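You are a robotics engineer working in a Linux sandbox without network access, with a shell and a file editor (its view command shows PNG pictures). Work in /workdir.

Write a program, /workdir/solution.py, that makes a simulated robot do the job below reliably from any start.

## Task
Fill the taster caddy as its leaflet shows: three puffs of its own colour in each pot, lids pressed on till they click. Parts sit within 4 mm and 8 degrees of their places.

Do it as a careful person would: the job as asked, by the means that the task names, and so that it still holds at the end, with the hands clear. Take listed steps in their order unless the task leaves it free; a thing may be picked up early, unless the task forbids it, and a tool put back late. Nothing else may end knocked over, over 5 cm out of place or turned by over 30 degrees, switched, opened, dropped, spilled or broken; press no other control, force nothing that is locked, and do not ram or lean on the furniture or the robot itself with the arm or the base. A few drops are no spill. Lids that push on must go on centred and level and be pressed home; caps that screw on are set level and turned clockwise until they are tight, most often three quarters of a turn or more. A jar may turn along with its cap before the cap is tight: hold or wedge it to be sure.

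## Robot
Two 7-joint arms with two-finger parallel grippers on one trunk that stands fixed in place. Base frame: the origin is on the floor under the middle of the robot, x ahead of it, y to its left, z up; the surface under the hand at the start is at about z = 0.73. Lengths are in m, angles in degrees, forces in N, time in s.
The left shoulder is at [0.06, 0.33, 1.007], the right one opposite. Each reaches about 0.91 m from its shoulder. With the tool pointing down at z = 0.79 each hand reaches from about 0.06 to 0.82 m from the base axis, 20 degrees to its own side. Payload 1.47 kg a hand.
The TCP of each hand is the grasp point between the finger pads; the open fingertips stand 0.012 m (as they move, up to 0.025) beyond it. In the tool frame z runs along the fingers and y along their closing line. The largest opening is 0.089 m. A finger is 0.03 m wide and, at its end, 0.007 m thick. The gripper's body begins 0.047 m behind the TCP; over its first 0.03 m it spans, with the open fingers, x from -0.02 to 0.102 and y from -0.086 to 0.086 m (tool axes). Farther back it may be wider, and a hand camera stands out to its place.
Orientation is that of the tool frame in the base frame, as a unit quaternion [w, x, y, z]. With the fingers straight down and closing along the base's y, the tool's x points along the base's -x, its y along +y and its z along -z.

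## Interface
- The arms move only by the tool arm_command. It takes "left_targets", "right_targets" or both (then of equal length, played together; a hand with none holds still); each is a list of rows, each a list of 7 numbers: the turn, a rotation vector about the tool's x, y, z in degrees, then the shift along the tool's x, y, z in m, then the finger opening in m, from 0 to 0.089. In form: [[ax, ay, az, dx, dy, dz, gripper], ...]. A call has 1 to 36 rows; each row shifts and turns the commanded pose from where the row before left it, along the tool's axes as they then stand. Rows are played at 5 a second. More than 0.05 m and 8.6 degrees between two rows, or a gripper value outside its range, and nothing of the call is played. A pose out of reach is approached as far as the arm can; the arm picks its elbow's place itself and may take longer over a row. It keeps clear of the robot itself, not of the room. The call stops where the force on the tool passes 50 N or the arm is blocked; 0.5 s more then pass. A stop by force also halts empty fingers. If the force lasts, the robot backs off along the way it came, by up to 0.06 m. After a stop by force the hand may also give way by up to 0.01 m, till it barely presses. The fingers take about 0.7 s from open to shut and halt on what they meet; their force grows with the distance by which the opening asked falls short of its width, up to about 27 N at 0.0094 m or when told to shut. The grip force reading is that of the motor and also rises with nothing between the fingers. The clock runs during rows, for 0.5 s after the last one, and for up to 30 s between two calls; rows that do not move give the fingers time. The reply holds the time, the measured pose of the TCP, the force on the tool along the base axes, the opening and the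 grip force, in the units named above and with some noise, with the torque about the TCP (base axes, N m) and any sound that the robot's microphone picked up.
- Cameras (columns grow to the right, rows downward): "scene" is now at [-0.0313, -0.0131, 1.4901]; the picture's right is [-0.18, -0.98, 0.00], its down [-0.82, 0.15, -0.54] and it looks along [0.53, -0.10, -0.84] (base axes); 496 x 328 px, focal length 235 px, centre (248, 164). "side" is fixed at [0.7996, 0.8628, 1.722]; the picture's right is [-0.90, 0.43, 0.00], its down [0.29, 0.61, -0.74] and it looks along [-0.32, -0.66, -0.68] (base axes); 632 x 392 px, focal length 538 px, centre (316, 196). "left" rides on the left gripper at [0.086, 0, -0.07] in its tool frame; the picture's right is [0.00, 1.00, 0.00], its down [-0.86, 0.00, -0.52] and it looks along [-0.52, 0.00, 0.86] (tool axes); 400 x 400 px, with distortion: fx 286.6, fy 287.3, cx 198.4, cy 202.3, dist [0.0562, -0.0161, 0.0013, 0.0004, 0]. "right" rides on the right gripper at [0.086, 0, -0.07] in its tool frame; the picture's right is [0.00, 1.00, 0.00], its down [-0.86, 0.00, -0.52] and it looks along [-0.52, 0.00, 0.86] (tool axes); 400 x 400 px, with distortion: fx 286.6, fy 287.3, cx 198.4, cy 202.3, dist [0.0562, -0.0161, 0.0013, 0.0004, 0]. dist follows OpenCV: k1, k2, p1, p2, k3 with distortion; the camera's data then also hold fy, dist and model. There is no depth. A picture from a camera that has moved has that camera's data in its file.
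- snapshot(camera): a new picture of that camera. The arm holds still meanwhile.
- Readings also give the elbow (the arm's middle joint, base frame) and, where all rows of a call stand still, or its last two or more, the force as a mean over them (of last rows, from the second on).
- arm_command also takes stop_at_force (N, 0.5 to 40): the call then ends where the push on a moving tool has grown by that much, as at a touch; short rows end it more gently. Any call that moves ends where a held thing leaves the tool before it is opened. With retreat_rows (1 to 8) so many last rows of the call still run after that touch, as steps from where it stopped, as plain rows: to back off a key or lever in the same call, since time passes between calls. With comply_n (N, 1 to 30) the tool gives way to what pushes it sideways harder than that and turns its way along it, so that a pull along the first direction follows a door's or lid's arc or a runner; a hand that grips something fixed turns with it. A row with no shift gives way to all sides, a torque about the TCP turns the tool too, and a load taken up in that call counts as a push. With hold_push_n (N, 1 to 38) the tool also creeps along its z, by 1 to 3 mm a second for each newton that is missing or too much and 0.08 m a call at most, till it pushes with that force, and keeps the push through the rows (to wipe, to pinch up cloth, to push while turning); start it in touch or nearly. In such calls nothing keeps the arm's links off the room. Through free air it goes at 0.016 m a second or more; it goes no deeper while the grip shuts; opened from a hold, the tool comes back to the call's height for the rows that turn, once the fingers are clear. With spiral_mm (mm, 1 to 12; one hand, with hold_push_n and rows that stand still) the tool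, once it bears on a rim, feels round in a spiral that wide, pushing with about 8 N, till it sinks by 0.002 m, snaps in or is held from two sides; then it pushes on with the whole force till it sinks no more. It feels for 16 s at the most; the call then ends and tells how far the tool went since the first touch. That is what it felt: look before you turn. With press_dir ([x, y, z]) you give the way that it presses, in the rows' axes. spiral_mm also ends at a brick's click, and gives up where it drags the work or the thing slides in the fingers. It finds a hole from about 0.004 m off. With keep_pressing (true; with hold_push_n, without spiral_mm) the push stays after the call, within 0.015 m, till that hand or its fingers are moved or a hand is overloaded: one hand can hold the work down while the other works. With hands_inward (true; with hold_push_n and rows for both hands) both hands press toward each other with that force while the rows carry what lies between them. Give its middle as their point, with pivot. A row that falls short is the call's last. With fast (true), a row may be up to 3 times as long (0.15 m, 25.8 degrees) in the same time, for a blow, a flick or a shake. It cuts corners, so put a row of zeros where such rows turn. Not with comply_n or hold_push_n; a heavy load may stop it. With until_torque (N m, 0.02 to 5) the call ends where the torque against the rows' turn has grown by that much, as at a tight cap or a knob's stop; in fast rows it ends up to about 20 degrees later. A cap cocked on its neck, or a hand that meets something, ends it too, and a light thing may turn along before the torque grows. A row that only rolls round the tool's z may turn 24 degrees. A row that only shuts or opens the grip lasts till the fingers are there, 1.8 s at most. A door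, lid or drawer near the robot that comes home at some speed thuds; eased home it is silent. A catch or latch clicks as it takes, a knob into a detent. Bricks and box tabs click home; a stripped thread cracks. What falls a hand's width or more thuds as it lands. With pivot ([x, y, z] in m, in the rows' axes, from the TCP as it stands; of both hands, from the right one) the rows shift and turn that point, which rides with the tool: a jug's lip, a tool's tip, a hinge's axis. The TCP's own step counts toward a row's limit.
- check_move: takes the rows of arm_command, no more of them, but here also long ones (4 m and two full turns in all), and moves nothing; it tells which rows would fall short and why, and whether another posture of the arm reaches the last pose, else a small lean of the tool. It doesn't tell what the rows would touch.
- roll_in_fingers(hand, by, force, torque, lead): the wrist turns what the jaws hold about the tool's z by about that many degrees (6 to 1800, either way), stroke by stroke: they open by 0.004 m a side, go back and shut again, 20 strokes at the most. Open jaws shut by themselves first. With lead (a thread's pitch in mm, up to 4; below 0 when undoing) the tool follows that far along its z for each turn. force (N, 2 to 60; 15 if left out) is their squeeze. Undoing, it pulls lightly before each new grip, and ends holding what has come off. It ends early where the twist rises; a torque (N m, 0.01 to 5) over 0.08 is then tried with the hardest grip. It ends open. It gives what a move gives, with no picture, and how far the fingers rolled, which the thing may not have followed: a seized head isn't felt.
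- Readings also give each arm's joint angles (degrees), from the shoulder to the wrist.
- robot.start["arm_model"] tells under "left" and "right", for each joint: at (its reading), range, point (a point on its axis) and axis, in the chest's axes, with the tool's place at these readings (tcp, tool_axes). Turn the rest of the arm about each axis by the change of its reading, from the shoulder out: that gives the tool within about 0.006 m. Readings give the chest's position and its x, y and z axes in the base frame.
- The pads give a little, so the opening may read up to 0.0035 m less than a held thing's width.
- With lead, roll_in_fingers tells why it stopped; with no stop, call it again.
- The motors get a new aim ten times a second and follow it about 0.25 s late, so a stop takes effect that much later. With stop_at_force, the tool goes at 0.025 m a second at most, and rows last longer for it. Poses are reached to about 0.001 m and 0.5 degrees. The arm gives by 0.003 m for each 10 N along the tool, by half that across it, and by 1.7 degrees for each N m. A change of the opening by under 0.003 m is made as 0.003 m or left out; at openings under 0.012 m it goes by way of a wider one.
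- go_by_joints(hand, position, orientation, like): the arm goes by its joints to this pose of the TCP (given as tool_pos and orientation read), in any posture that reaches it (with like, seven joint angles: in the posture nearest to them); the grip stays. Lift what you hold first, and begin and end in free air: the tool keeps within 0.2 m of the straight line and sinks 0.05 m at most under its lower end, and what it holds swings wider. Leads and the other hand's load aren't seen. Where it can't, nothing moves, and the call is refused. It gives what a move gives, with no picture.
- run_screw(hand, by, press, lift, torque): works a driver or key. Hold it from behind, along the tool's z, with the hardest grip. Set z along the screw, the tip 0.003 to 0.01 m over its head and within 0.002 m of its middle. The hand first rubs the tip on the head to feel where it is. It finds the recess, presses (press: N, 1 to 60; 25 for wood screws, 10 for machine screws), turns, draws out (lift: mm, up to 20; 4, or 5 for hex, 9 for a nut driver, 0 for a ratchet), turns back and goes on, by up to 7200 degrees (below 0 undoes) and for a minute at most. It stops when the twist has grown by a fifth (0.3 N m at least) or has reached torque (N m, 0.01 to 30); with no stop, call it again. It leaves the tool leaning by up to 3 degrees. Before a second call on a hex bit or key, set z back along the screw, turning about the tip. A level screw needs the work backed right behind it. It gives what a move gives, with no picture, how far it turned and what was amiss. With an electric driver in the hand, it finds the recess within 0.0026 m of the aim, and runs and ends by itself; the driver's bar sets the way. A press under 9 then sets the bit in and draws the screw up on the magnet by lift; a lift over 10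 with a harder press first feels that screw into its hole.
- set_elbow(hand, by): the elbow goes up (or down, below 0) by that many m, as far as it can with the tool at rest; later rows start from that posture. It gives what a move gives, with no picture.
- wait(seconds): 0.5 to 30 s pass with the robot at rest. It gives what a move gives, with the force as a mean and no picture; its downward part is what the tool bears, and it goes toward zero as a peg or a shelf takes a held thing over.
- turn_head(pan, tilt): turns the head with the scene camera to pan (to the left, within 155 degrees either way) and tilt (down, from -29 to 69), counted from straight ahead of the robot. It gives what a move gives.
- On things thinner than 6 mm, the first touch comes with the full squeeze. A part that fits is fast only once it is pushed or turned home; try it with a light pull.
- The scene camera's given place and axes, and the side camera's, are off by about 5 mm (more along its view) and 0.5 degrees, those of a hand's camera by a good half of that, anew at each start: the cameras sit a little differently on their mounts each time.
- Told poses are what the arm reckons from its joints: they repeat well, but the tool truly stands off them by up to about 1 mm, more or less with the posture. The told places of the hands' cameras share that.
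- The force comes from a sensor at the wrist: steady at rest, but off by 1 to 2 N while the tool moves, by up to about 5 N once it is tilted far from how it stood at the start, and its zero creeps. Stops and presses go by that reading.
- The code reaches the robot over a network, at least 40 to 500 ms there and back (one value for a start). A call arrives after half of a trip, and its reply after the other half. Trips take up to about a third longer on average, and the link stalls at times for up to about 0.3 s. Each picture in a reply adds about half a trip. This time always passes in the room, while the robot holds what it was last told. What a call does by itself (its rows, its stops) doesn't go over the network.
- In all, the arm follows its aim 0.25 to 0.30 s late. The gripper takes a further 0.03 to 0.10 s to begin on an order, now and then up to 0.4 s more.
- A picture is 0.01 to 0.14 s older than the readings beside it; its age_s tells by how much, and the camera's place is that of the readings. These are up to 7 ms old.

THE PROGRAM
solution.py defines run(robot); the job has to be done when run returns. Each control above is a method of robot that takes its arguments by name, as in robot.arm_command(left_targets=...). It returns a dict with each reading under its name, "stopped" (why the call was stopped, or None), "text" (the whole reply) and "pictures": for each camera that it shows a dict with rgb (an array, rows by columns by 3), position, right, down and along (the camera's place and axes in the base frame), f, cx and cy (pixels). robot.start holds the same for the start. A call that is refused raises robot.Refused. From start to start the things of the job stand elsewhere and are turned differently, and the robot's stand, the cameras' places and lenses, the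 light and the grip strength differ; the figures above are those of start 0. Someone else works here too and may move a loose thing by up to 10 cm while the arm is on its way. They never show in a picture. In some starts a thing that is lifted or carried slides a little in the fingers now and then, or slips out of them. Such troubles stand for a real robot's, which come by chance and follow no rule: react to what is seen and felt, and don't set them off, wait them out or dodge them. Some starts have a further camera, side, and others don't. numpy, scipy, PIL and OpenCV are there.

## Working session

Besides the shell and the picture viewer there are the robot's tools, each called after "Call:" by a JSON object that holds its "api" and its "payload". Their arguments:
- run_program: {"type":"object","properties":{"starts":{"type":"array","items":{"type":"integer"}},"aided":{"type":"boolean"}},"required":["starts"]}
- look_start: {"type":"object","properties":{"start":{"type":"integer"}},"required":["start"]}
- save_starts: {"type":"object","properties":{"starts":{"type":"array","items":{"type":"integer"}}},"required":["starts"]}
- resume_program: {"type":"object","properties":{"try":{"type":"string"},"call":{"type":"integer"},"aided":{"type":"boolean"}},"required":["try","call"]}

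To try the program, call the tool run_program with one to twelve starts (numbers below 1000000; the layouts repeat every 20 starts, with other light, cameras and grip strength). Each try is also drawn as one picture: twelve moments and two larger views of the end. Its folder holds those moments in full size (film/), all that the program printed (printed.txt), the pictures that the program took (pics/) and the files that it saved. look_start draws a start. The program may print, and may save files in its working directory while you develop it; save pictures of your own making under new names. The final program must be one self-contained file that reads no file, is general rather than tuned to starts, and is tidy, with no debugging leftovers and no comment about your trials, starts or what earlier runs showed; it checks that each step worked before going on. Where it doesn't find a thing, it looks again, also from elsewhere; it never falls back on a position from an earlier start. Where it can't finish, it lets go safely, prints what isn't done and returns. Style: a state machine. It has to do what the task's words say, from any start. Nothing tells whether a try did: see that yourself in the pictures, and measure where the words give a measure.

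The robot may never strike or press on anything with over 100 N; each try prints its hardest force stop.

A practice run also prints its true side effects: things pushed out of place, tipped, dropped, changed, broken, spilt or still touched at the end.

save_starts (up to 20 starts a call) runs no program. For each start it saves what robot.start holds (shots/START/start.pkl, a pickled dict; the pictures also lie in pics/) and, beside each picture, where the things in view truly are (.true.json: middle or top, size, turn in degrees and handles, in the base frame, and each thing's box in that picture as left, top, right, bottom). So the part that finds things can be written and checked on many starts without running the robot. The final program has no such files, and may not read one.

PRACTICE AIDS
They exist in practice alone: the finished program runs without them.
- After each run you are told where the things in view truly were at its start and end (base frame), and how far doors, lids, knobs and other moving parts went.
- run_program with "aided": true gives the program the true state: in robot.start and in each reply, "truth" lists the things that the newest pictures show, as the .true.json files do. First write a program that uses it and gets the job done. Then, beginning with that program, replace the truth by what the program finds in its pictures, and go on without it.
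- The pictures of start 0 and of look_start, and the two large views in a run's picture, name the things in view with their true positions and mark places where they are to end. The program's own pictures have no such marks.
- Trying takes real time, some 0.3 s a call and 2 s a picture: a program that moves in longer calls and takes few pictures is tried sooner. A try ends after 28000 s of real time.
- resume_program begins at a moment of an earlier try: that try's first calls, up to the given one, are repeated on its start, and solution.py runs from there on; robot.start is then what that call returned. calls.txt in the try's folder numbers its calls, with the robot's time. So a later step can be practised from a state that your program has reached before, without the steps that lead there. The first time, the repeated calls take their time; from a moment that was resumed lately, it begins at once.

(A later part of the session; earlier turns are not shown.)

```bash
cd /workdir && cat src/2_vision.py
```

```text
# ---------------------------------------------------------------- seeing colours

HUES = {'yellow': (34, 64, 0.30), 'red': (-15, 22, 0.30), 'green': (66, 170, 0.17),
        'purple': (215, 280, 0.16), 'pink': (-48, -18, 0.22), 'wood': (21, 38, 0.30)}
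PUFF_HUES = {'red': (-15, 25), 'yellow': (25, 58), 'green': (58, 120)}
TINTS = {'yellow': (0.5, 0.5, -1), 'red': (1, -0.5, -0.5), 'green': (-0.5, 1, -0.5),
         'purple': (-0.5, -0.5, 1), 'wood': (1, 0, -1), 'pink': (1, -1, 0), 'puff': (0.1, 0.2, -1),
         'pale': (0.5, 0.5, 0), 'grey': (1 / 3, 1 / 3, 1 / 3)}


def white_point(view):
    """The camera's colour cast, from the brighter of the pale pixels."""
    top = view.raw.max(-1)
    pale = (top - view.raw.min(-1) < 0.3 * top) & (top < 250)
    if pale.sum() < 500:
        return np.ones(3)
    pixels = view.raw[pale & (top >= np.median(top[pale]))]
    return np.median(pixels / pixels.mean(-1, keepdims=True), 0)


def colour_mask(view, colour):
    """For each pixel, from 0 to 1, how surely it has this colour."""
    if colour == 'puff' and colour not in view.masks:
        view.masks[colour] = np.clip(tint(view, 'yellow') / (tint(view, 'grey') + 6) / 0.14 - 1, 0, 1)
    elif colour not in view.masks:
        hue, saturation, value = cv2.split(cv2.cvtColor(cv2.GaussianBlur(view.rgb, (0, 0), 0.9), cv2.COLOR_RGB2HSV))
        low, high, least = HUES[colour]
        inside = (high - low) / 2 - np.abs(wrap(hue - (low + high) / 2))
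        strength = saturation * value / (value + 8)
        view.masks[colour] = (np.clip(inside / 4 + 0.5, 0, 1) * np.clip(2 * strength / least - 1.5, 0, 1)).astype('f4')
    return view.masks[colour]


def tint(view, colour):
    """A mix of the channels that is zero on anything grey and keeps its edges in place under blur."""
    if ('tint', colour) not in view.masks:
        view.masks['tint', colour] = cv2.GaussianBlur(view.rgb @ np.float32(TINTS[colour]), (0, 0), 0.7)
    return view.masks['tint', colour]


def sample(image, pixels):
    flat = np.asarray(pixels, np.float32).reshape(-1, 2)
    padded = np.vstack([flat, np.zeros((-len(flat) % 256 + 256, 2), np.float32)]).reshape(-1, 256, 2)
    values = cv2.remap(image, padded, None, cv2.INTER_LINEAR, borderValue=0)
    return values.ravel()[:len(flat)].reshape(np.shape(pixels)[:-1])


# ---------------------------------------------------------------- shapes

WELLS = {'yellow': 0.076, 'red': 0.0, 'green': -0.076}
CADDY_FLOOR = 0.7423
POT = lathe((0.0255, 0.018), (0.022, -0.018))
LID = lathe((0.0274, 0.0053), (0.0284, 0.0038), (0.0282, -0.0055))
PUFF = lathe((0.0059, 0.008), (0.0071, 0.005), (0.0074, 0.0), (0.0071, -0.005), (0.0059, -0.008))
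BAND = ((0.0248, 0.0085, 1), (0.0236, -0.0037, -1))
DOT = circle(0.014, 0.0)
CADDY_SIZE = (-0.050, 0.0742, 0.125)
CADDY_WALL = ((0.0, 0.015), (0.0007, -0.0045))
SIGN = grid((-0.0015, 0.0015), np.linspace(-0.035, 0.035, 7), (-0.035, 0.035))
STANDING = make_pose(np.zeros(3), 0, (0, 90))  # from a sign that lies flat, its top toward x, to the same sign as it stands
BOWL = lathe((0.1175, 0.0375), (0.1175, 0.0355), (0.090, 0.0))
LEAFLET_HALF, LEAFLET_LEAN = 0.215, np.radians(30)


def silhouette(body):
    """The outline of a convex body: its points, their tangents and their outward directions."""
    def outline(pose, view):
        pixels = view.project(to_world(pose, body)).astype(np.float32)
        order = cv2.convexHull(pixels, returnPoints=False).ravel()
        order = np.r_[order, order[0]]
        length = np.r_[0, np.cumsum(np.linalg.norm(np.diff(pixels[order], axis=0), axis=1) + 1e-6)]
        marks = np.linspace(0, length[-1], int(np.clip(length[-1] / 2, 16, 90)), endpoint=False)
        piece = np.searchsorted(length, marks, 'right') - 1
        along = body[order[piece + 1]] - body[order[piece]]
        points = body[order[piece]] + along * ((marks - length[piece]) / np.diff(length)[piece])[:, None]
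        return points, along, points - body.mean(0)
    return outline


def crown(pose, view):
    """The outline of a lid on its pot, without the lower edge, which runs into the pot's label."""
    points, along, outward = silhouette(LID)(pose, view)
    kept = points[:, 2] > -0.005
    return points[kept], along[kept], outward[kept]


def band_edges(pose, view):
    """The upper and lower edge of a pot's label, where the camera sees it from outside."""
    eye, ring = to_local(pose, view.at), circle(1.0, 0.0, 90)
    ring = ring[(ring - 0.1 * UP) @ eye - 0.024 > 0.16 * np.linalg.norm(eye)]
    points = np.vstack([ring * radius + height * UP for radius, height, _ in BAND])
    return points, np.cross(points, UP), np.repeat([way * UP for _, _, way in BAND], len(ring), 0)


def caddy_edges(pose, view):
    """The caddy's outline: on each side the rim, or the foot where the camera sees the wall from outside."""
    eye, sides = to_local(pose, view.at), []
    for out, rim, span in ((toward(0), CADDY_SIZE[1], (-0.115, 0.115)), (toward(180), -CADDY_SIZE[0], (-0.115, 0.115)),
                           (toward(90), CADDY_SIZE[2], (-0.064, 0.04)), (toward(270), CADDY_SIZE[2], (-0.04, 0.064))):
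        edges = [(rim - inset, height) for inset, height in CADDY_WALL]
        reach, height = max(edges, key=lambda edge: (edge[0] - eye @ out) / (eye[2] - edge[1]))
        along = np.cross(UP, out)
        sides += [(out * reach + along * s + UP * height, along, out - UP * (eye @ out - reach) / eye[2])
                  for s in np.arange(*span, 0.005)]
    return tuple(np.array(column) for column in zip(*sides))


def sign_border(pose, view):
    """The red frame on the face of the sign that the camera sees."""
    face = np.copysign(0.0015, to_local(pose, view.at)[0])
    across, upward = np.linspace(-0.028, 0.028, 20), np.linspace(-0.012, 0.028, 15)
    points = np.vstack([grid([face], across, [0.0318, -0.0155]), grid([face], [0.0318, -0.0318], upward)])
    along = np.repeat([[0, 1, 0], [0, 0, 1]], [40, 30], 0)
    return points, along, points


def flat_border(pose, view):
    """The same frame, on a sign that lies flat."""
    return tuple(to_world(STANDING, vectors) for vectors in sign_border(compose(pose, STANDING), view))


class Feature:
    """An outline with a colour on its inner side."""

    def __init__(self, outline, colour, mix=None):
        self.outline, self.colour, self.mix = outline, colour, mix or colour

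    def strength(self, view, pixels):
        """For profiles across the outline, in half pixels: how much each spot looks like it."""
        level, mask = sample(tint(view, self.mix), pixels), sample(colour_mask(view, self.colour), pixels)
        purity = level / (sample(tint(view, 'grey'), pixels) + 10)
        fall = level[:, 4:-8] - level[:, 8:-4]
        inner = np.maximum(mask[:, 3:-9], mask[:, 1:-11])
        return fall * inner * (purity[:, 12:] < 0.55 * purity[:, 1:-11])

    def match(self, pose, view, reach):
        """Looks for the outline up to `reach` pixels off. Gives points, normals, places found and the count in view."""
        points, along, outward = self.outline(pose, view)
        if not len(points):
            return points, np.zeros((0, 2)), np.zeros((0, 2)), 0
        pixels, ahead, beside = (view.project(to_world(pose, points + 1e-4 * d / np.linalg.norm(d, axis=1)[:, None] * on))
                                 for d, on in ((along, 0), (along, 1), (outward, 1)))
        normals = (ahead - pixels)[:, ::-1] * [1, -1]
        normals *= np.sign(((beside - pixels) * normals).sum(1))[:, None] / (np.linalg.norm(normals, axis=1)[:, None] + 1e-9)
        offsets = np.arange(-int(2 * reach) - 6, int(2 * reach) + 7) / 2
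        profiles = pixels[:, None] + offsets[:, None] * normals[:, None]
        free = sample(view.free, profiles)
        free = (free[:, 2:-10] > 0.99) & (free[:, 10:-2] > 0.99)
        strength, offsets = self.strength(view, profiles) * free, offsets[6:-6]
        best = np.argmax(strength * (1 - 0.5 * (offsets / reach) ** 2), 1)
        peak = strength[np.arange(len(best)), best]
        weights = np.clip(strength - 0.5 * peak[:, None], 0, None) * (np.abs(offsets - offsets[best][:, None]) <= 2)
        shift = (weights * offsets).sum(1) / (weights.sum(1) + 1e-9)
        seen = free[:, len(offsets) // 2]
        found = seen & (peak > max(2.5, 0.12 * np.percentile(peak, 85)))
        return points[found], normals[found], (pixels + shift[:, None] * normals)[found], seen.sum()


class Blot(Feature):
    """The outline of a puff, which is darker in blue than any ground it may lie on."""

    def strength(self, view, pixels):
        level, mask = sample(tint(view, self.mix), pixels), sample(colour_mask(view, self.colour), pixels)
        return (level[:, 4:-8] - level[:, 8:-4]) * np.maximum(mask[:, 2:-10], mask[:, :-12]) * (1 - mask[:, 12:])


class Lip(Feature):
    """A pale edge with a colour on its outer side."""

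    def strength(self, view, pixels):
        level, mask = sample(tint(view, 'pale'), pixels), sample(colour_mask(view, self.colour), pixels)
        return (level[:, 4:-8] - level[:, 8:-4]) * (0.2 + np.minimum(mask[:, 10:-2], mask[:, 12:]))


class Line(Feature):
    """A thin coloured line on a pale ground."""

    def strength(self, view, pixels):
        level = sample(tint(view, self.mix), pixels)
        return level[:, 6:-6] - np.maximum(level[:, :-12], level[:, 12:])


class Fit:
    """Fits a pose to the outlines in some views; with `remount`, the camera's place on the hand too.

    `spread` tells how far each number of the pose may lie from the guess. Afterwards `support` holds,
    for each view, the share of the visible outline that was found, and `count` how many points that is.
    """

    def __init__(self, features, views, guess, spread, reach=0.008, remount=False):
        self.features, self.views, self.remount = features, views, remount
        self.guess = np.r_[guess, np.zeros(6 * remount)]
        self.spread = np.r_[spread, [0.003, 0.003, 0.005] * remount, [0.4] * 3 * remount]
        self.state = self.guess.copy()
        for shrink in (1, 1, 0.6, 0.4, 0.25, 0, 0):
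            reaches = [max(2.5, shrink * reach * view.scale(self.state)) for view in views]
            self.matches = [(index, feature.match(self.state[:6], view, reaches[index]))
                            for index, view in enumerate(views) for feature in features]
            for _ in range(3):
                self.improve(np.mean(reaches) / 4)
        self.pose, self.mount = self.state[:6], self.state[6:]
        self.count, visible = np.zeros(len(views)), np.zeros(len(views))
        for (index, match), miss in zip(self.matches, self.misses(self.state)):
            self.count[index] += (np.abs(miss) < 1.2).sum()
            visible[index] += match[3]
        self.support = self.count / np.maximum(visible, 8)

    def misses(self, state):
        if self.remount:
            for view in self.views:
                view.remount(state[6:])
        axes = frame(state)
        return [((self.views[index].project(points @ axes.T + state[:3]) - found) * normals).sum(1)
                for index, (points, normals, found, _) in self.matches]

    def improve(self, tolerance):
        miss = np.concatenate(self.misses(self.state))
        nudges = np.diag(self.spread * 1e-3)
        slopes = np.array([np.concatenate(self.misses(self.state + nudge)) - miss for nudge in nudges]).T * 1e3
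        weight = 1 / (1 + (miss / tolerance) ** 2) ** 2
        normal = slopes.T @ (slopes * weight[:, None]) + np.eye(len(self.state))
        pull = slopes.T @ (miss * weight) + (self.state - self.guess) / self.spread
        self.state = self.state - np.linalg.solve(normal, pull) * self.spread


DOTS = [Feature(silhouette(DOT + [0, y, 0]), colour) for colour, y in WELLS.items()]
CADDY = [Feature(caddy_edges, 'purple')]
RIM = [Feature(silhouette(BOWL), 'pink')]
MOUTH = [Lip(silhouette(circle(0.0255, 0.018)), 'purple')]
FLAT = np.array([0.02, 0.02, 0.0003, 0.05, 0.05, 0.05])
TURNED = np.array([0.02, 0.02, 0.0003, 0.05, 0.05, 10.0])


# ---------------------------------------------------------------- finding things

def patches(view, colour, z):
    """The patches of a colour at the level z, largest first: area, middle, yaw across them and length."""
    mask = cv2.morphologyEx(np.uint8(colour_mask(view, colour) * view.free > 0.5), cv2.MORPH_CLOSE, np.ones((3, 3)))
    found = []
    for contour in cv2.findContours(mask, cv2.RETR_EXTERNAL, cv2.CHAIN_APPROX_NONE)[0]:
        if len(contour) > 15:
            points = np.float32(view.ground(contour, z)[:, :2] * 1000)
            middle, (first, second), angle = cv2.minAreaRect(points)
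            found.append((cv2.contourArea(points) / 1e6, np.r_[np.array(middle) / 1000, z],
                          (angle + 90 * (first < second)) % 180 - 90, max(first, second) / 1000))
    return sorted(found, key=lambda patch: -patch[0])


def share(view, colour, pixels, hidden=0):
    """For each row of pixels, the share that has this colour; pixels out of sight count as `hidden`."""
    free = sample(view.free, pixels)
    return (sample(colour_mask(view, colour), pixels) * free + hidden * (1 - free)).mean(1)


def disc_score(view, colour, centres, axes, radius, half):
    """How well a round body of this colour, and nothing larger, explains the picture at each centre."""
    ring = circle(radius, 0.0, 16)
    near = (view.at - centres) @ axes @ ring.T / radius > radius
    rim = (ring + np.where(near, -half, half)[..., None] * UP) @ axes.T
    inner, outer = (view.project(centres[:, None] + size * rim) for size in (0.72, 1.2 + 0.003 / radius))
    return share(view, colour, inner) - share(view, colour, outer, hidden=1)


def band_score(view, colour, centres, axes):
    """How well a pot's label explains the picture at each centre."""
    facing = np.arctan2(*((view.at - centres) @ axes)[:, 1::-1].T)[:, None] + np.radians(np.arange(-56, 57, 14))
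    arc = np.stack([np.cos(facing), np.sin(facing), 0 * facing], -1) * 0.0243
    above, *inside, below = (view.project(centres[:, None] + (arc + height * UP) @ axes.T)
                             for height in (0.015, 0.0065, 0.0025, -0.0015, -0.011))
    return share(view, colour, np.hstack(inside)) - np.maximum(*(share(view, colour, zone, hidden=1) for zone in (above, below)))


def lettering(view, pose):
    """How well a flat sign at this pose shows its red word at the top and nothing red below; positive if it does."""
    zones = (grid(np.linspace(*span, 7), np.linspace(-half, half, 19), [0.0015])
             for span, half in (((0.015, 0.025), 0.018), ((-0.01, 0.008), 0.026)))
    redness = tint(view, 'red') / (tint(view, 'grey') + 10)
    word, rest = (sample(redness, view.project(to_world(pose, zone))) for zone in zones)
    return min(word.mean(), 0.35) - 1.3 * np.percentile(np.abs(rest), 85) - 0.04


def red_frames(view):
    """Rough poses of a sign that has fallen, from red lines with four corners."""
    ridge = cv2.morphologyEx(tint(view, 'red'), cv2.MORPH_TOPHAT, np.ones((7, 7))) / (tint(view, 'grey') + 10)
    corners = grid((0.0318, -0.0155), (-0.0318, 0.0318), [0.0015])[[0, 2, 3, 1]]
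    lens = np.r_[np.c_[np.diag(view.focal), view.centre], [UP]]
    for least in (0.03, 0.06):
        for contour in cv2.findContours(np.uint8(ridge * view.free > least), cv2.RETR_LIST, cv2.CHAIN_APPROX_SIMPLE)[0]:
            hull = cv2.convexHull(contour)
            found = cv2.approxPolyDP(hull, 0.035 * cv2.arcLength(hull, True), True).astype(float)
            for first in range(4) if len(found) == 4 and cv2.contourArea(hull) > 600 else ():
                _, spin, at = cv2.solvePnP(corners, np.roll(found, first, 0), lens, view.dist, flags=cv2.SOLVEPNP_SQPNP)
                yield pose_of(view.at + view.axes @ at.ravel(), view.axes @ cv2.Rodrigues(spin)[0])


def guesses(view, kind, colour, allowed, most, lift=0.0, lean=0):
    """Rough poses at which the view may show a thing of this kind and colour, best first."""
    if kind.name == 'flat sign':
        found = [pose for pose in red_frames(view) if abs(pose[2] - BOARD - 0.02) < 0.06 and allowed(pose[None, :3])[0]]
        return sorted(found, key=lambda pose: -lettering(view, pose))[:most]
    if kind.name == 'sign':
        found = [make_pose(middle + 0.029 * UP, yaw) for area, middle, yaw, length in patches(view, 'wood', BOARD + 0.006)
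                 if 0.0005 < area < 0.003 and 0.07 < length < 0.11 and gap(middle, view.at) < 0.4]
        return [pose for pose in found if allowed(pose[None, :3])[0]][:most]
    colour = 'puff' if kind.name == 'puff' else colour
    rows, columns = np.nonzero((colour_mask(view, colour) * view.free)[::2, ::2] > 0.5)
    if len(rows) < 6:
        return []
    level = BOARD + kind.half + 0.004 * (kind.name == 'puff') + lift
    seeds = view.ground(2 * np.c_[columns, rows], level + kind.radius * (lean > 50))
    if kind.name == 'pot' and lean < 50:
        away = (seeds - view.at) * [1, 1, 0]
        seeds += 0.026 * away / np.linalg.norm(away, axis=1)[:, None]
    pitch = kind.radius / 9 + 0.0005
    cells = np.unique(np.round(seeds[:, :2] / pitch), axis=0) * pitch
    centres = np.c_[cells, np.full(len(cells), level)]
    ranges = np.linalg.norm(view.at - centres, axis=1)
    centres = centres[allowed(centres) & (ranges < 0.46) & (view.at[2] - level > 0.42 * ranges)]
    if not len(centres):
        return []
    tilts = [lean * toward(way)[:2] for way in range(0, 360, 15)] if lean else [(0, 0)]
    if kind.name == 'pot' and not lean:
        tilts += [(16, 0), (-16, 0), (0, 16), (0, -16)]
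    frames = [frame(make_pose(np.zeros(3), 0, tilt)) for tilt in tilts]
    if kind.name == 'pot':
        scores = np.array([band_score(view, colour, centres, axes) - 0.05 * any(tilt) for tilt, axes in zip(tilts, frames)])
    else:
        scores = np.array([disc_score(view, colour, centres, axes, kind.radius, kind.half) for axes in frames])
    found = []
    while len(found) < most and scores.max() > 0.35:
        tilt, cell = np.unravel_index(scores.argmax(), scores.shape)
        found.append(make_pose(centres[cell], 0, tilts[tilt]))
        scores[:, np.linalg.norm(centres - centres[cell], axis=1) < 1.8 * kind.radius] = 0
    return found


def right_way_round(views, pot):
    """The pot's pose, or the one turned end for end about its label: that whose clear body shows better."""
    def contrast(pose, view):
        points, _, outward = silhouette(POT)(pose, view)
        pixels = [view.project(to_world(pose, points + step * outward)) for step in (-0.04, 0.04)]
        inner, outer = (sample(tint(view, 'grey'), side) for side in pixels)
        return np.mean(np.minimum(np.abs(inner - outer) / (inner + outer + 10), 0.06) * sample(view.free, pixels[0]))

    def worth(pose):
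        mouth_rise = np.clip(90 - slope(pose), -8, 8) if abs(90 - slope(pose)) < 30 else 0
        return np.mean([contrast(pose, view) for view in views]) + 0.0004 * mouth_rise

    return max(pot, compose(pot, make_pose((BAND[0][1] + BAND[1][1]) * UP, 0, (180, 0))), key=worth)


def spot_leaflet(view, caddy):
    """Where the white leaflet leans behind the caddy, as seen from the caddy; None if its edges don't show."""
    def border(inset):
        half, foot = LEAFLET_HALF - inset, max(inset, -0.008)
        sheet = np.linspace([(0.02, half), (0.02, -half), (foot, -0.2)], [(0.16, half), (0.16, -half), (foot, 0.2)], 20, axis=1)
        return sheet @ [[np.sin(LEAFLET_LEAN), 0, np.cos(LEAFLET_LEAN)], [0, 1, 0]]

    def contrast(pose):
        inner, *outer = (sample(tint(view, 'grey'), view.project(to_world(pose, edge))) for edge in borders)
        return np.median(1 - np.max(outer, 0) / (inner + 1), axis=1).min()

    borders, view = [border(inset) for inset in (0.006, -0.008, -0.02, -0.035)], view.seen_from(caddy)
    best = max((make_pose([x, y, TABLE - CADDY_FLOOR], yaw) for x in np.arange(0.15, 0.23, 0.005)
                for y in np.arange(-0.15, 0.15, 0.005) for yaw in range(-6, 7, 2)), key=contrast)
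    return best if contrast(best) > 0.22 else None


def puff_colour(view, pose):
    """The colour of a puff, from the pixels of it that the ground has tinged least."""
    pixels = view.project(pose[:3] + np.vstack([PUFF * 0.8, PUFF * 0.6]))
    rgb = np.stack([sample(view.rgb[..., channel], pixels) for channel in range(3)], -1)
    purest = np.argsort(-(rgb @ TINTS['yellow']) / (rgb.mean(1) + 25))[:len(rgb) // 3]
    hue = wrap(cv2.cvtColor(rgb[purest].mean(0)[None, None], cv2.COLOR_RGB2HSV)[0, 0, 0])
    return next((colour for colour, (low, high) in PUFF_HUES.items() if low <= hue < high), None)


def puffs_in(view, pot, colour):
    """The places of the puffs in a pot that is seen from above: the fewest that cover what is coloured on its floor."""
    cells = grid(*[np.arange(-0.02, 0.0201, 0.0005)] * 2, [-0.005])
    cells = to_world(pot, cells[np.hypot(cells[:, 0], cells[:, 1]) < 0.0185])
    red, green, blue = (sample(view.rgb[..., channel], view.project(cells)) for channel in range(3))
    spots = np.float32(cells[np.maximum(red, green) > (1.3 if colour == 'green' else 1.9) * blue + 4])
    for count in range(1, 5) if len(spots) > 120 else ():
        _, owners, middles = cv2.kmeans(spots, count, None, (cv2.TERM_CRITERIA_MAX_ITER, 30, 0), 8, cv2.KMEANS_PP_CENTERS)
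        if np.mean(np.linalg.norm(spots - middles[owners.ravel()], axis=1) > 0.0098) < 0.04:
            return [make_pose(middle) for middle in middles]
    return []


@dataclass(frozen=True, eq=False)
class Kind:
    """A kind of part: its shape, how it is gripped and how freely its pose is fitted."""
    name: str
    body: np.ndarray
    radius: float
    half: float
    width: float  # between the pads, when held
    ask: float  # the opening that grips it
    clear: float  # the opening that clears it
    depth: float  # of the fingertips under its top
    entry: float  # how far it goes into its seat
    spread: tuple = (0.02, 0.02, 0.004, 10, 10, 0.05)
    rests: tuple = ((0.0, 0),)  # how it may come to rest: how much higher than usual, and at what tilt


POTS = Kind('pot', POT, 0.0255, 0.018, width=0.049, ask=0.0455, clear=0.061, depth=0.014, entry=0.010,
            rests=((0.0, 0), (0.006, 85), (0.014, 0), (0.013, 32), (0.018, 85)))
LIDS = Kind('lid', LID, 0.0285, 0.0053, width=0.0567, ask=0.053, clear=0.068, depth=0.009, entry=0.007,
            rests=((0.0, 0), (-0.008, 0), (0.034, 0), (0.012, 22), (0.023, 45)))
PUFFS = Kind('puff', PUFF, 0.0075, 0.008, width=0.0145, ask=0.0125, clear=0.024, depth=0.011, entry=0.005,
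             spread=(0.02, 0.02, 0.001, 0.5, 0.5, 0.05))
SIGNS = Kind('sign', SIGN, 0.040, 0.035, width=0.003, ask=0.0, clear=0.016, depth=0.018, entry=0.016,
             spread=(0.02, 0.02, 0.002, 3, 3, 15))
FLATS = Kind('flat sign', to_world(STANDING, SIGN), 0.050, 0.0015, width=0.070, ask=0.067, clear=0.077, depth=0.008,
             entry=0.005, spread=(0.02, 0.02, 0.01, 10, 10, 15))


class Part:
    """A pot, lid, puff or the sign, with its pose where that is known."""

    def __init__(self, kind, colour):
        self.kind, self.colour, self.pose = kind, colour, None
        self.placed = self.fallen = False

    def __str__(self):
        return f'{"a" if self.kind is PUFFS else "the"} {self.colour} {self.kind.name}' if self.is_round() else 'the sign'

    def is_round(self):
        return self.kind not in (SIGNS, FLATS)

    def feature(self, pose):
        """The outline by which the part is known at this pose."""
        if self.kind is PUFFS:
            return Blot(silhouette(PUFF), 'puff')
        if self.kind is LIDS:
            return Feature(crown if pose[2] > BOARD + 0.03 else silhouette(LID), self.colour)
        if self.kind is POTS:
            return Feature(band_edges, self.colour)
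        return Line(sign_border if self.kind is SIGNS else flat_border, self.colour)

    def points(self):
        return to_world(self.pose, self.kind.body)

    def toppled(self):
        return self.kind is POTS and slope(self.pose) > 50

    def fit(self, views, guess, spread=None, reach=0.008):
        """The part's pose in these views, or None unless the last of them shows it there."""
        spread = self.kind.spread if spread is None else spread
        fit = Fit([self.feature(guess)], views, guess, spread, min(reach, 0.6 * self.kind.radius))
        if self.kind is PUFFS:
            good = fit.support[-1] >= 0.5 and fit.count[-1] >= 9 and self.colour == puff_colour(views[-1], fit.pose)
        elif self.kind is FLATS:
            good = fit.support[-1] >= 0.75 and fit.count[-1] >= 36 and lettering(views[-1], fit.pose) > 0
        else:
            good = fit.support[-1] >= 0.6 and fit.count[-1] >= 24
        return fit.pose if good else None

    def spot(self, view, allowed, anyhow=False):
        """A pose, in the allowed region, at which one view shows such a part, or None; `anyhow` it may have fallen."""
        for rest in self.kind.rests[:None if anyhow else 1]:
            for guess in guesses(view, self.kind, self.colour, allowed, 14 if self.kind is PUFFS else 3, *rest):
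                pose = guess if self.kind is SIGNS else self.fit([view], guess)
                if pose is not None and slope(pose - guess) < 30 and allowed(pose[None, :3])[0]:
                    return pose
        return None
```

```bash
cd /workdir && cat src/3_plan.py; cat dev/hook.py dev/data.py
```

```text
# ---------------------------------------------------------------- the bench

BOARD_SIZE = ((-0.1835, 0.146), (-0.429, 0.42))
WORKSPACE = ((-0.245, 0.19), (-0.53, 0.48))
NEIGHBOUR = ((0.03, 1), (-1, -0.49), 0.85)
SLOT = 0.056
PUFF_CIRCLE = 0.0103


def tube(at, inner, outer, top):
    """An upright tube on the bench, as a function that gives the distances of points from it."""
    def distance(points):
        radius = np.hypot(points[:, 0] - at[0], points[:, 1] - at[1])
        return np.maximum(np.maximum(inner - radius, radius - outer), points[:, 2] - top)
    return distance


def block(pose, xs, ys, top):
    """An upright block on the bench, in the same form."""
    axes = frame(make_pose(pose[:3], pose[5]))

    def distance(points):
        x, y, _ = ((points - pose[:3]) @ axes).T
        return np.max([xs[0] - x, x - xs[1], ys[0] - y, y - ys[1], points[:, 2] - top], 0)
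    return distance


def ramp(pose, half):
    """All that lies under and behind the leaning leaflet, in the same form."""
    def distance(points):
        x, y, z = to_local(pose, points).T
        return np.maximum(z * np.sin(LEAFLET_LEAN) - x * np.cos(LEAFLET_LEAN), np.abs(y) - half) - 0.012
    return distance


def solid_of(part):
    points, at = part.points(), part.pose
    if not part.is_round():
        x, y, _ = to_local(make_pose(at[:3], at[5]), points).T
        return block(at, (x.min() - 0.002, x.max() + 0.002), (y.min(), y.max()), points[:, 2].max())
    return tube(at, -1, np.hypot(*(points - at[:3])[:, :2].T).max(), points[:, 2].max())


def clearance(points, solids):
    return min(solid(points).min() for solid in solids)


def grip_at(kind, yaw, pitch=0.0):
    """The pose of a hand that holds such a part from its top, in the part's frame."""
    pose = leaning(kind.half * UP, yaw, pitch)
    return shifted(pose, frame(pose)[:, 2] * (finger_reach(kind.width) - kind.depth))


def grips(part):
    """The ways to hold a part, the plainest first, as poses of the hand in the part's frame.

    A toppled pot is taken with the hand leaning toward its mouth, so that the wrist can turn it up.
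    A fallen sign is taken by two edges; where there is no room under it, the fingertips stop at its face.
    """
    if part.toppled():
        poses = [leaning(-0.004 * UP, 0, way * (slope(part.pose) - lean)) for lean in (27, 18, 9, 0) for way in (1, -1)]
        return [shifted(pose, frame(pose)[:, 2] * (finger_reach(POTS.width) - 0.008)) for pose in poses]
    if part.kind is FLATS:
        ways = [(pitch, 0.0) for pitch in (0, 18, -18, 36, -36, 54, -54, 72, -72)] + [(0, FLATS.depth)]
        return [shifted(grip_at(FLATS, yaw, pitch), along * toward(yaw) + higher * UP) for pitch, higher in ways
                for along in (0, -0.012, 0.012, -0.024, 0.024) for yaw in (0, 90, -90, 180)]
    yaws = (-90, 90) if part.kind is SIGNS else (0,)
    return [grip_at(part.kind, yaw, pitch) for pitch in (0, 6, -6, 12, -12, 18, -18, 24, -24) for yaw in yaws]


def fingertips(pose, width):
    return to_world(pose, [[x, y * (width / 2 + thick), -finger_reach(width)]
                           for x in (-0.015, 0, 0.015) for y in (-1, 1) for thick in (0, 0.011)])


def hand_for(pose, hold):
    """The hand pose that brings a part to a pose, given how it sits in the hand."""
    return compose(pose, relative(hold, np.zeros(6)))


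class Bench:
    """What is known of the things on the bench, and the moves that they leave room for."""

    def __init__(self):
        self.board = self.caddy = self.bowl = self.holder = self.leaflet = None
        self.pots = {colour: Part(POTS, colour) for colour in COLOURS}
        self.puffs = [Part(PUFFS, colour) for colour in COLOURS for _ in range(3)]
        self.lids = [Part(LIDS, colour) for colour in COLOURS]
        self.sign = Part(SIGNS, 'red')
        self.strays, self.workspace = [], np.array(WORKSPACE)
        self.parts = [*self.pots.values(), *self.puffs, *self.lids, self.sign]

    def known(self, without=None):
        return [part for part in self.parts if part.pose is not None and part is not without]

    def all_known(self):
        """Whether all that stands on the bench has been found."""
        return self.bowl is not None and all(part.pose is not None for part in self.parts if part.kind is not PUFFS)

    def filling(self, colour):
        return [puff for puff in self.puffs if puff.placed and puff.colour == colour]

    def move_caddy(self, pose):
        for part in self.known():
            if part.placed:
                part.pose = compose(pose, relative(self.caddy, part.pose))
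        self.caddy = pose

    def widen(self, pose):
        """Lets the workspace take in all places to which a thing may have been moved from this pose."""
        at = to_local(self.board, pose[:3])[:2]
        self.workspace = np.c_[np.minimum(self.workspace[:, 0], at - 0.13), np.maximum(self.workspace[:, 1], at + 0.13)]

    def within(self, points):
        return (block(self.board, *self.workspace, np.inf)(points) < 0) & (self.behind()(points) > 0)

    def behind(self):
        """The room that the leaflet takes, with a wide margin where it wasn't seen."""
        if self.leaflet is None:
            return ramp(compose(self.board, make_pose([0.18, 0, TABLE - CADDY_FLOOR])), LEAFLET_HALF + 0.09)
        return ramp(compose(self.board, self.leaflet), LEAFLET_HALF)

    def next_door(self, part):
        """The neighbouring work place, except round a part that has come to lie there."""
        place = block(self.board, *NEIGHBOUR)
        if part is None or place(part.pose[None, :3])[0] > 0.03:
            return place
        return lambda points: np.maximum(place(points), -tube(part.pose, -1, 0.09, np.inf)(points))

    def floor(self, points):
        """The height of what the bench offers to stand on under each point."""
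        height = np.where(block(self.board, *BOARD_SIZE, np.inf)(points) < 0.003, BOARD, TABLE)
        raised = block(self.caddy, CADDY_SIZE[:2], (-CADDY_SIZE[2], CADDY_SIZE[2]), np.inf)(points) < 0
        if self.bowl is not None:
            raised |= tube(self.bowl, -1, 0.095, np.inf)(points) < 0
        return np.where(raised, CADDY_FLOOR, height)

    def solids(self, without=None):
        (near, far, half), wall = CADDY_SIZE, CADDY_FLOOR + 0.015
        found = [self.behind(), self.next_door(without),
                 block(self.caddy, (near, near + 0.003), (-half, half), wall),
                 block(self.caddy, (far - 0.003, far), (-half, half), wall),
                 block(self.caddy, (near, far), (half - 0.003, half), wall),
                 block(self.caddy, (near, far), (-half, 0.003 - half), wall),
                 block(self.caddy, (SLOT - 0.006, SLOT + 0.006), (-0.04, 0.04), wall + 0.001)]
        found += [tube(to_world(self.caddy, [0, y, 0]), 0.025, 0.028, CADDY_FLOOR + 0.01) for y in WELLS.values()]
        if self.bowl is not None:
            found += [tube(self.bowl, inner, 0.118, top) for inner, top in ((0.087, 0.752), (0.094, 0.764), (0.102, 0.777))]
        if self.holder is not None:
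            found.append(block(self.holder, (-0.015, 0.015), (-0.047, 0.047), BOARD + 0.013))
        found += [tube(pose, -1, 0.009, pose[2] + PUFFS.half) for pose in self.strays]
        return found + [solid_of(part) for part in self.known(without)]

    def seat(self, part):
        """Where a part is to end."""
        if part.kind is PUFFS:
            return make_pose(self.room_in_pot(part.colour))
        if part.kind is LIDS:
            return make_pose(self.pots[part.colour].pose[:3] + 0.017 * UP, self.caddy[5])
        offset = [0, WELLS[part.colour], 0.0177] if part.kind is POTS else [SLOT, 0, 0.0347]
        return make_pose(to_world(self.caddy, offset), self.caddy[5])

    def room_in_pot(self, colour):
        """The place for the next puff that leaves most room for all three; the leaflet's triangle where it is free."""
        pot, inside = self.pots[colour].pose[:3], [puff.pose for puff in self.filling(colour)]
        places = [pot + PUFF_CIRCLE * toward(self.caddy[5] + way + turn) - 0.006 * UP
                  for turn in range(0, 120, 20) for way in (180, 60, -60)]
        return max(itertools.combinations(places, 3 - len(inside)), key=lambda new: min(
            [0.016] + [gap(*pair) for pair in (*itertools.combinations(new, 2), *itertools.product(new, inside))]))[0]

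    def is_seated(self, part):
        if part.kind in (PUFFS, FLATS):
            return False
        seat = self.seat(part)
        off, lean = {LIDS: (0.002, 5), POTS: (0.0033, 5), SIGNS: (0.0045, 9)}[part.kind]
        return (gap(part.pose, seat) < off and abs(part.pose[2] - seat[2]) < 0.003 and slope(part.pose) < lean
                and (part.kind is not SIGNS or abs(wrap(2 * (part.pose[5] - seat[5]))) < 12))

    def best_stance(self, hand, poses, opening, solids, plenty=0.012):
        """Of these hand poses the one that leaves most room and is easiest to reach, and that room."""
        points, best = hand_points(opening), (-np.inf, -np.inf, None)
        for pose in map(hand.wound, poses):
            if hand.reaches(pose) and hand.reaches(shifted(pose, 0.03 * UP)):
                room = min(clearance(to_world(pose, points), solids), plenty)
                turn = abs(pose[5] - bearing(pose[:3] - hand.shoulder))
                worth = room - 1e-5 * abs(turn - 70) - 1e-4 * slope(pose) - 0.05 * max(hand.stretch(pose) - 0.96, 0)
                best = max(best, (worth, room, pose), key=lambda option: option[0])
        return best[1:]

    def stance_to_place(self, hand, part, hold):
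        """The hand pose in which to let the part go, and its room. The fingers stay over the rim of a pot."""
        seat = self.seat(part)
        poses = [hand_for(with_yaw(seat, seat[5] + yaw), hold) for yaw in ((0,) if part.kind is SIGNS else range(0, 360, 10))]
        if part.kind is PUFFS:
            level = self.pots[part.colour].pose[2] + POTS.half + 0.0012
            poses = [shifted(pose, (level - fingertips(pose, PUFFS.width)[:, 2].min()) * UP) for pose in poses]
        return self.best_stance(hand, poses, part.kind.clear, self.solids(part), 0.008)

    def free_spot(self, part):
        """A place on the bare board near the part, with room all round."""
        spots = to_world(self.board, grid(np.arange(-0.13, 0.1, 0.02), np.arange(-0.37, 0.38, 0.02), [BOARD - CADDY_FLOOR]))
        room = np.min([solid(spots) for solid in self.solids(part)], 0) - (self.floor(spots) > BOARD)
        return spots[np.argmax(np.minimum(room, 0.08) - 0.2 * np.linalg.norm(spots - part.pose[:3], axis=1))]

    def stance_to_right(self, hand, part, hold):
        """The hand pose that holds a fallen part on the bare board, turned so far back that it falls the rest of the way.

        A flat sign is also turned so that the hand can take it by its side edges next.
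        """
        spot, poses = self.free_spot(part), []
        for yaw, lean in itertools.product(range(0, 360, 15), range(-54, 37, 6)):
            pose = leaning(np.zeros(3), yaw, lean)
            held = compose(pose, hold)
            if part.kind is FLATS:
                fit = slope(held) < max(4, slope(hold) - 50) and hand.reaches(make_pose(spot, held[5]))
            else:
                fit = slope(held) < 28 or (slope(hold) > 110 and slope(held) < 105)
            if fit:
                lowest = min(to_world(held, part.kind.body)[:, 2].min(), fingertips(pose, part.kind.width)[:, 2].min())
                poses.append(shifted(pose, spot - [*held[:2], lowest]))
        return self.best_stance(hand, poses, part.kind.clear, self.solids(part))

    def off_floor(self, pose, kind):
        """The grasp pose, drawn back as far as the fingertips need to miss the floor; None if too little is left."""
        tips = fingertips(pose, kind.width)
        back = max(0.0, (self.floor(tips) + 0.0015 - tips[:, 2]).max())
        return shifted(pose, back * frame(pose)[:, 2]) if back < 0.4 * kind.depth else None

    def plan_grasp(self, hands, part):
        """A hand and its pose that take the part with room to spare and can bring it to its place."""
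        solids, best = self.solids(part), (0.0, None, None)
        yaws = np.arange(0, 360, 10) + part.toppled() * bearing(frame(part.pose)[:, 2]) if part.is_round() else (part.pose[5],)
        onward = self.stance_to_right if part.toppled() or part.kind is FLATS else self.stance_to_place
        for grip, hand in itertools.product(grips(part), hands):
            poses = (self.off_floor(compose(with_yaw(part.pose, yaw), grip), part.kind) for yaw in yaws)
            room, pose = self.best_stance(hand, (p for p in poses if p is not None and slope(p) < 36), part.kind.clear, solids)
            if room > best[0] and onward(hand, part, relative(grip, np.zeros(6)))[0] > -0.001:
                best = (room, hand, pose)
            if best[0] > 0.003:
                break
        return best[1:]

    def outlooks(self, hand, part):
        """Hand poses with a free sight of the part, the nearest first."""
        solids, points, found = self.solids(part), hand_points(hand.width), []
        slant, distance = {PUFFS: (35, 0.175), FLATS: (35, 0.21)}.get(part.kind, (48, 0.2))
        for yaw in part.pose[5] + np.arange(0, 360, 15) if part.kind is SIGNS else range(0, 360, 15):
            pose = hand.wound(viewpoint(part.pose, yaw, slant, distance))
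            eye = to_local(part.pose, to_world(pose, CAMERA)) / distance
            facing = {SIGNS: abs(eye[0]) > 0.55, FLATS: abs(eye[2]) > 0.5, POTS: abs(eye[2]) < 0.86}.get(part.kind, True)
            if facing and hand.reaches(pose) and clearance(to_world(pose, points), solids) > 0.012:
                sight = np.linspace(part.pose[:3] + part.kind.half * UP, to_world(pose, CAMERA), 40)[6:]
                found.append((abs(pose[5] - hand.pose[5]) + 400 * (clearance(sight, solids) < 0.008), pose))
        return [pose for _, pose in sorted(found, key=lambda option: option[0])]

    def route(self, hand, goal, load=None):
        """Up, across and down to the goal, as low as the things on the way allow."""
        points = hand_points(hand.width)
        if load is not None:
            points = np.vstack([points, to_local(hand.pose, load.points())])
        lowest = TRAVEL if load is None else BOARD + (0.028 if self.all_known() else 0.09) - points[:, 2].min()
        solids = self.solids(load)
        for level in np.arange(lowest, 1.03, 0.008):
            ends = [hand.drawn_in(at_height(pose, max(pose[2], level))) for pose in (hand.pose, goal)]
            count = 2 + int(gap(*ends) / 0.01 + abs(ends[1][5] - ends[0][5]) / 6)
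            if clearance(np.vstack([to_world(pose, points) for pose in np.linspace(*ends, count)]), solids) > 0.008:
                break
        return [*ends, goal]


# ---- development hook
import pickle as _pickle, builtins as _b, traceback as _tb, time as _time
np.set_printoptions(suppress=True, linewidth=200)
_NAMES = {('pot', 'yellow'): 'cheese pot', ('pot', 'red'): 'chilli pot', ('pot', 'green'): 'seaweed pot',
          ('puff', 'yellow'): 'cheese puff', ('puff', 'red'): 'chilli puff', ('puff', 'green'): 'seaweed puff',
          ('lid', 'yellow'): 'yellow pot lid', ('lid', 'red'): 'red pot lid', ('lid', 'green'): 'green pot lid', ('sign', 'red'): 'taster sign', ('flat sign', 'red'): 'taster sign'}
class _Spy:
    def __init__(s, robot):
        s._r = robot; s.start = robot.start; s.Refused = robot.Refused; s.calls = 0; s.job = None; s.state = ''; s.truth = []; s.clock = 0
        s.log = open('log.txt', 'w', buffering=1); s.shots = open('shots.pkl', 'wb'); s.n = 0; s.seen = {}; s.jlog = open('joints.txt', 'w', buffering=1)
    def say(s, *a): s.log.write(f'[{s.calls} {s.clock:.0f}s] ' + ' '.join(map(str, a)) + '\n')
    def __getattr__(s, name):
        f = getattr(s._r, name)
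        def call(**k):
            s.calls += 1
            r = f(**k); s.clock = r.get('clock', s.clock)
            if name in ('arm_command', 'set_elbow') and s.job:
                h = s.job.hand; s.jlog.write(f"{s.calls} {name[0]} {h.side} {r[h.side + '_tool_pos']} {r[h.side + '_joint angles']} {r[h.side + '_gripper_width']} {r[h.side + '_finger_force']} {r[h.side + '_wrist_force']}\n")
            if r.get('heard'): s.say('   heard', r['heard'])
            if r.get('stopped') and 'as much as was asked' not in r['stopped']: s.say('   stopped', r['stopped'][:70], 'w', s.job.hand.width)
            if name == 'check_move' and 'fall short' in r['text']: s.say('   check', r['text'][:260].replace('\n', ' '))
            if name == 'snapshot':
                t = r.get('truth') or []; t = t['things'] if isinstance(t, dict) else t
                s.truth = t; j = s.job; h = j.hand; s.n += 1
                for a in t:
                    if 'puff' not in a['name']:
                        o = s.seen.get(a['name'])
                        if o and np.linalg.norm(np.subtract(o, a['centre'])) > 0.004 and not (j.part and _NAMES[j.part.kind.name, j.part.colour] == a['name'] and (j.hold is not None or s.state in ('LOCATE', 'CHECK') and s.after_insert)):
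                            s.say('   MOVED', a['name'], o, '->', a['centre'], 'tilt', a['tilt'])
                        s.seen[a['name']] = a['centre']
                _pickle.dump(dict(n=s.n, call=s.calls, cam=k['camera'], pictures=r['pictures'], truth=t, pose=h.pose, width=h.width, side=h.side, mount=h.mount, white=h.white, state=s.state,
                                  part=j.part and j.bench.parts.index(j.part), hold=j.hold, poses=[(p.pose, p.placed) for p in j.bench.parts], caddy=j.bench.caddy, bowl=j.bench.bowl), s.shots); s.shots.flush()
            return r
        return call
    after_insert = False
    def error(s, part):
        if part is None or part.pose is None: return ''
        c = [a for a in s.truth if a['name'] == _NAMES[part.kind.name, part.colour]]
        if not c: return f'at {part.pose.round(3)}'
        a = min(c, key=lambda a: np.linalg.norm(part.pose[:3] - a['centre']))
        return f"at {part.pose[:3].round(4)} err {((part.pose[:3] - a['centre']) * 1e3).round(1)} tilt {slope(part.pose):.0f}/{a['tilt']}"
def run(robot):
    spy = _Spy(robot); job = spy.job = Job(spy)
    def say(*a):
        spy.say('!!', *a)
    globals()['print'] = say; globals()['LOG'] = spy.say
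    def wrap_state(name):
        f = getattr(job, name)
        def g():
            spy.state = name.upper(); r = f()
            if name == 'insert': spy.after_insert = True
            if name in ('choose', 'grasp'): spy.after_insert = False
            extra = ''
            if name in ('locate', 'carry', 'check', 'search'): extra = spy.error(job.part)
            if name == 'carry' and job.part.kind in (LIDS, PUFFS): extra += ' | pot ' + spy.error(job.bench.pots[job.part.colour])
            if name in ('grasp', 'carry', 'hand_over') and job.hold is not None: extra += f' {job.hand.side} hand {job.hand.pose[3:].round()} w {job.hand.width} hold {(job.hold[:3] * 1e3).round(1)} {job.hold[3:].round(1)}'
            if name == 'check' and job.part.kind is PUFFS:
                pot = [a for a in spy.truth if a['name'] == _NAMES['pot', job.part.colour]]
                if pot: extra = 'IN ' + ' '.join(f"{((np.subtract(a['centre'], pot[0]['centre'])) * 1e3).round().astype(int)}t{a['tilt']}" for a in spy.truth if 'puff' in a['name'] and gap(a['centre'], pot[0]['centre']) < 0.03)
            if name == "survey": extra = ' '.join(str(p) for p in job.bench.parts if p.pose is None) + f' bowl {((job.bench.bowl - job.bench.caddy)[:2] * 1e3).round()} pics {spy.n}'
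            if name != 'choose': spy.say(name, job.part or '', '->', r.name, f'#{spy.n}', extra)
            return r
        setattr(job, name, g)
    for st in State:
        if hasattr(job, st.name.lower()): wrap_state(st.name.lower())
    feel = Hand.feel
    def feel2(h, pose, **k):
        r = feel(h, pose, **k); spy.say('   feel', ((h.pose - pose)[:3] * 1e3).round(1), 'f', h.force); return r
    Hand.feel = feel2
    try: job.run()
    except Exception:
        spy.say(_tb.format_exc()); _b.print('CRASH', _tb.format_exc()[-300:])
    spy.say('end', spy.n, 'pictures'); _b.print(sum(p.placed for p in job.bench.parts), 'of 16')
import sys, glob, pickle, numpy as np, cv2, os
src = ''.join(open(f).read() for f in sorted(glob.glob('/workdir/src/*.py')))
exec(compile(src, 'src', 'exec'))
np.set_printoptions(suppress=True, linewidth=170)
def white_of(rgb):
    top = rgb.max(-1); pale = (top - rgb.min(-1) < 0.3 * top) & (top < 250)
    pale &= top > np.percentile(top[pale], 50)
    w = np.median(rgb[pale] / rgb[pale].mean(-1, keepdims=True), 0)
    return w
def load(f, mount=np.zeros(6), white=np.ones(3)):
    r = pickle.load(open(f, 'rb')); cam = list(r['pictures'])[0]
    v = View(r['pictures'][cam], mount, white)
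    if cam != 'scene':
        v = v.without([to_world(r['pose'], piece) for side in (1, -1) for piece in finger_parts(r['width'], side)])
    v.r, v.name = r, f
    return v
def truth(run):
    T = {}
    for f in sorted(glob.glob(run + '/*.pkl')):
        for t in pickle.load(open(f, 'rb')).get('truth') or []:
            T[t['name'] if 'puff' not in t['name'] else (t['name'], round(t['centre'][0], 2), round(t['centre'][1], 2))] = t
    return T
RUNS = sorted(glob.glob('/workdir/runs/009_*'), key=lambda s: int(s.split('start')[-1]))
def tile(ims, cols, out):
    h = max(i.shape[0] for i in ims); w = max(i.shape[1] for i in ims)
    ims = [cv2.copyMakeBorder(i, 0, h - i.shape[0], 0, w - i.shape[1], 0) for i in ims]
    while len(ims) % cols: ims.append(np.zeros_like(ims[0]))
    cv2.imwrite(out, np.vstack([np.hstack(ims[i:i + cols]) for i in range(0, len(ims), cols)])[..., ::-1])
def draw(v, feats, pose, centre, half=45, zoom=4, gain=None, fit=None):
    c = v.project(np.array(centre[:3])); x0, y0 = (c - half).round().astype(int)
    M = np.float32([[zoom, 0, (-x0 + .5) * zoom - .5], [0, zoom, (-y0 + .5) * zoom - .5]])
    im = cv2.warpAffine(v.rgb * (0.55 + 0.45 * v.free[..., None]), M, (2 * half * zoom,) * 2, flags=cv2.INTER_CUBIC)
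    im = np.clip(im * (gain or 220 / max(np.percentile(im, 98), 40)), 0, 255).astype(np.uint8)
    for f in feats:
        pts = f.outline(pose, v)[0]
        if not len(pts): continue
        for q in v.project(to_world(pose, pts)) @ M[:, :2].T + M[:, 2]: cv2.circle(im, tuple(int(round(a)) for a in q), 1, (0, 255, 255), -1)
        for q in f.match(pose, v, 2.5)[2] @ M[:, :2].T + M[:, 2]: cv2.circle(im, tuple(int(round(a)) for a in q), 1, (255, 0, 255), -1)
    return im[::-1, ::-1].copy()
def label(im, text):
    cv2.putText(im, text, (3, 12), 0, 0.42, (0, 0, 0), 3); cv2.putText(im, text, (3, 12), 0, 0.42, (255, 255, 0), 1); return im
def calib(run):
    p = run + '/cal.npz'
    return dict(np.load(p))
def loadc(f):
    C = calib(os.path.dirname(f)); v = load(f); s = v.r['side']
    v.remount(C[s]); v.balance(C[s + 'w']); return v
def shots(run):
    out = []
    with open(f'/workdir/runs/{run}/shots.pkl', 'rb') as f:
        while True:
            try: out.append(pickle.load(f))
            except EOFError: return out
def view_of(r):
    v = View(r['pictures'][r['cam']], r['mount'], r['white']) if r['cam'] != 'scene' else View(r['pictures']['scene'])
    if r['cam'] != 'scene': v = v.without([to_world(r['pose'], piece) for side in (1, -1) for piece in finger_parts(r['width'], side)])
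    v.r = r; return v
def show(run, ns, cols=4, out='/tmp/v/m.png', scale=1):
    S = {r['n']: r for r in shots(run)}
    tile([label(cv2.resize(S[n]['pictures'][S[n]['cam']]['rgb'][::-1, ::-1], None, fx=scale, fy=scale, interpolation=cv2.INTER_AREA if scale < 1 else cv2.INTER_CUBIC).copy(), f"{n} {S[n]['state']}") for n in ns], cols, out)
class FakeRobot:
    start={'chest position':[0,0,1.007]}
    for s in ('left','right'): start.update({s+'_orientation':[0,0,1,0],s+'_tool_pos':[.4,.3 if s=='left' else -.3,1],s+'_joint angles':[0,0,0,0,0,0,-150],s+'_wrist_force':[0,0,0],s+'_gripper_width':.02,s+'_finger_force':0})
def job_at(r):
    j=Job(FakeRobot); b=j.bench; b.board=b.caddy=r['caddy']; b.bowl=r['bowl']
    for p,(pose,placed) in zip(b.parts,r['poses']): p.pose,p.placed=pose,placed
    b.holder=b.sign.pose if not b.sign.placed else None
    j.part=b.parts[r['part']] if r['part'] is not None else None
    j.hand=j.hands[r['side']=='left']; j.hand.pose=r['pose']; j.hand.width=r['width']; j.hold=r['hold']
    return j
def shot(run,n): return [r for r in shots(run) if r['n']==n][0]
```

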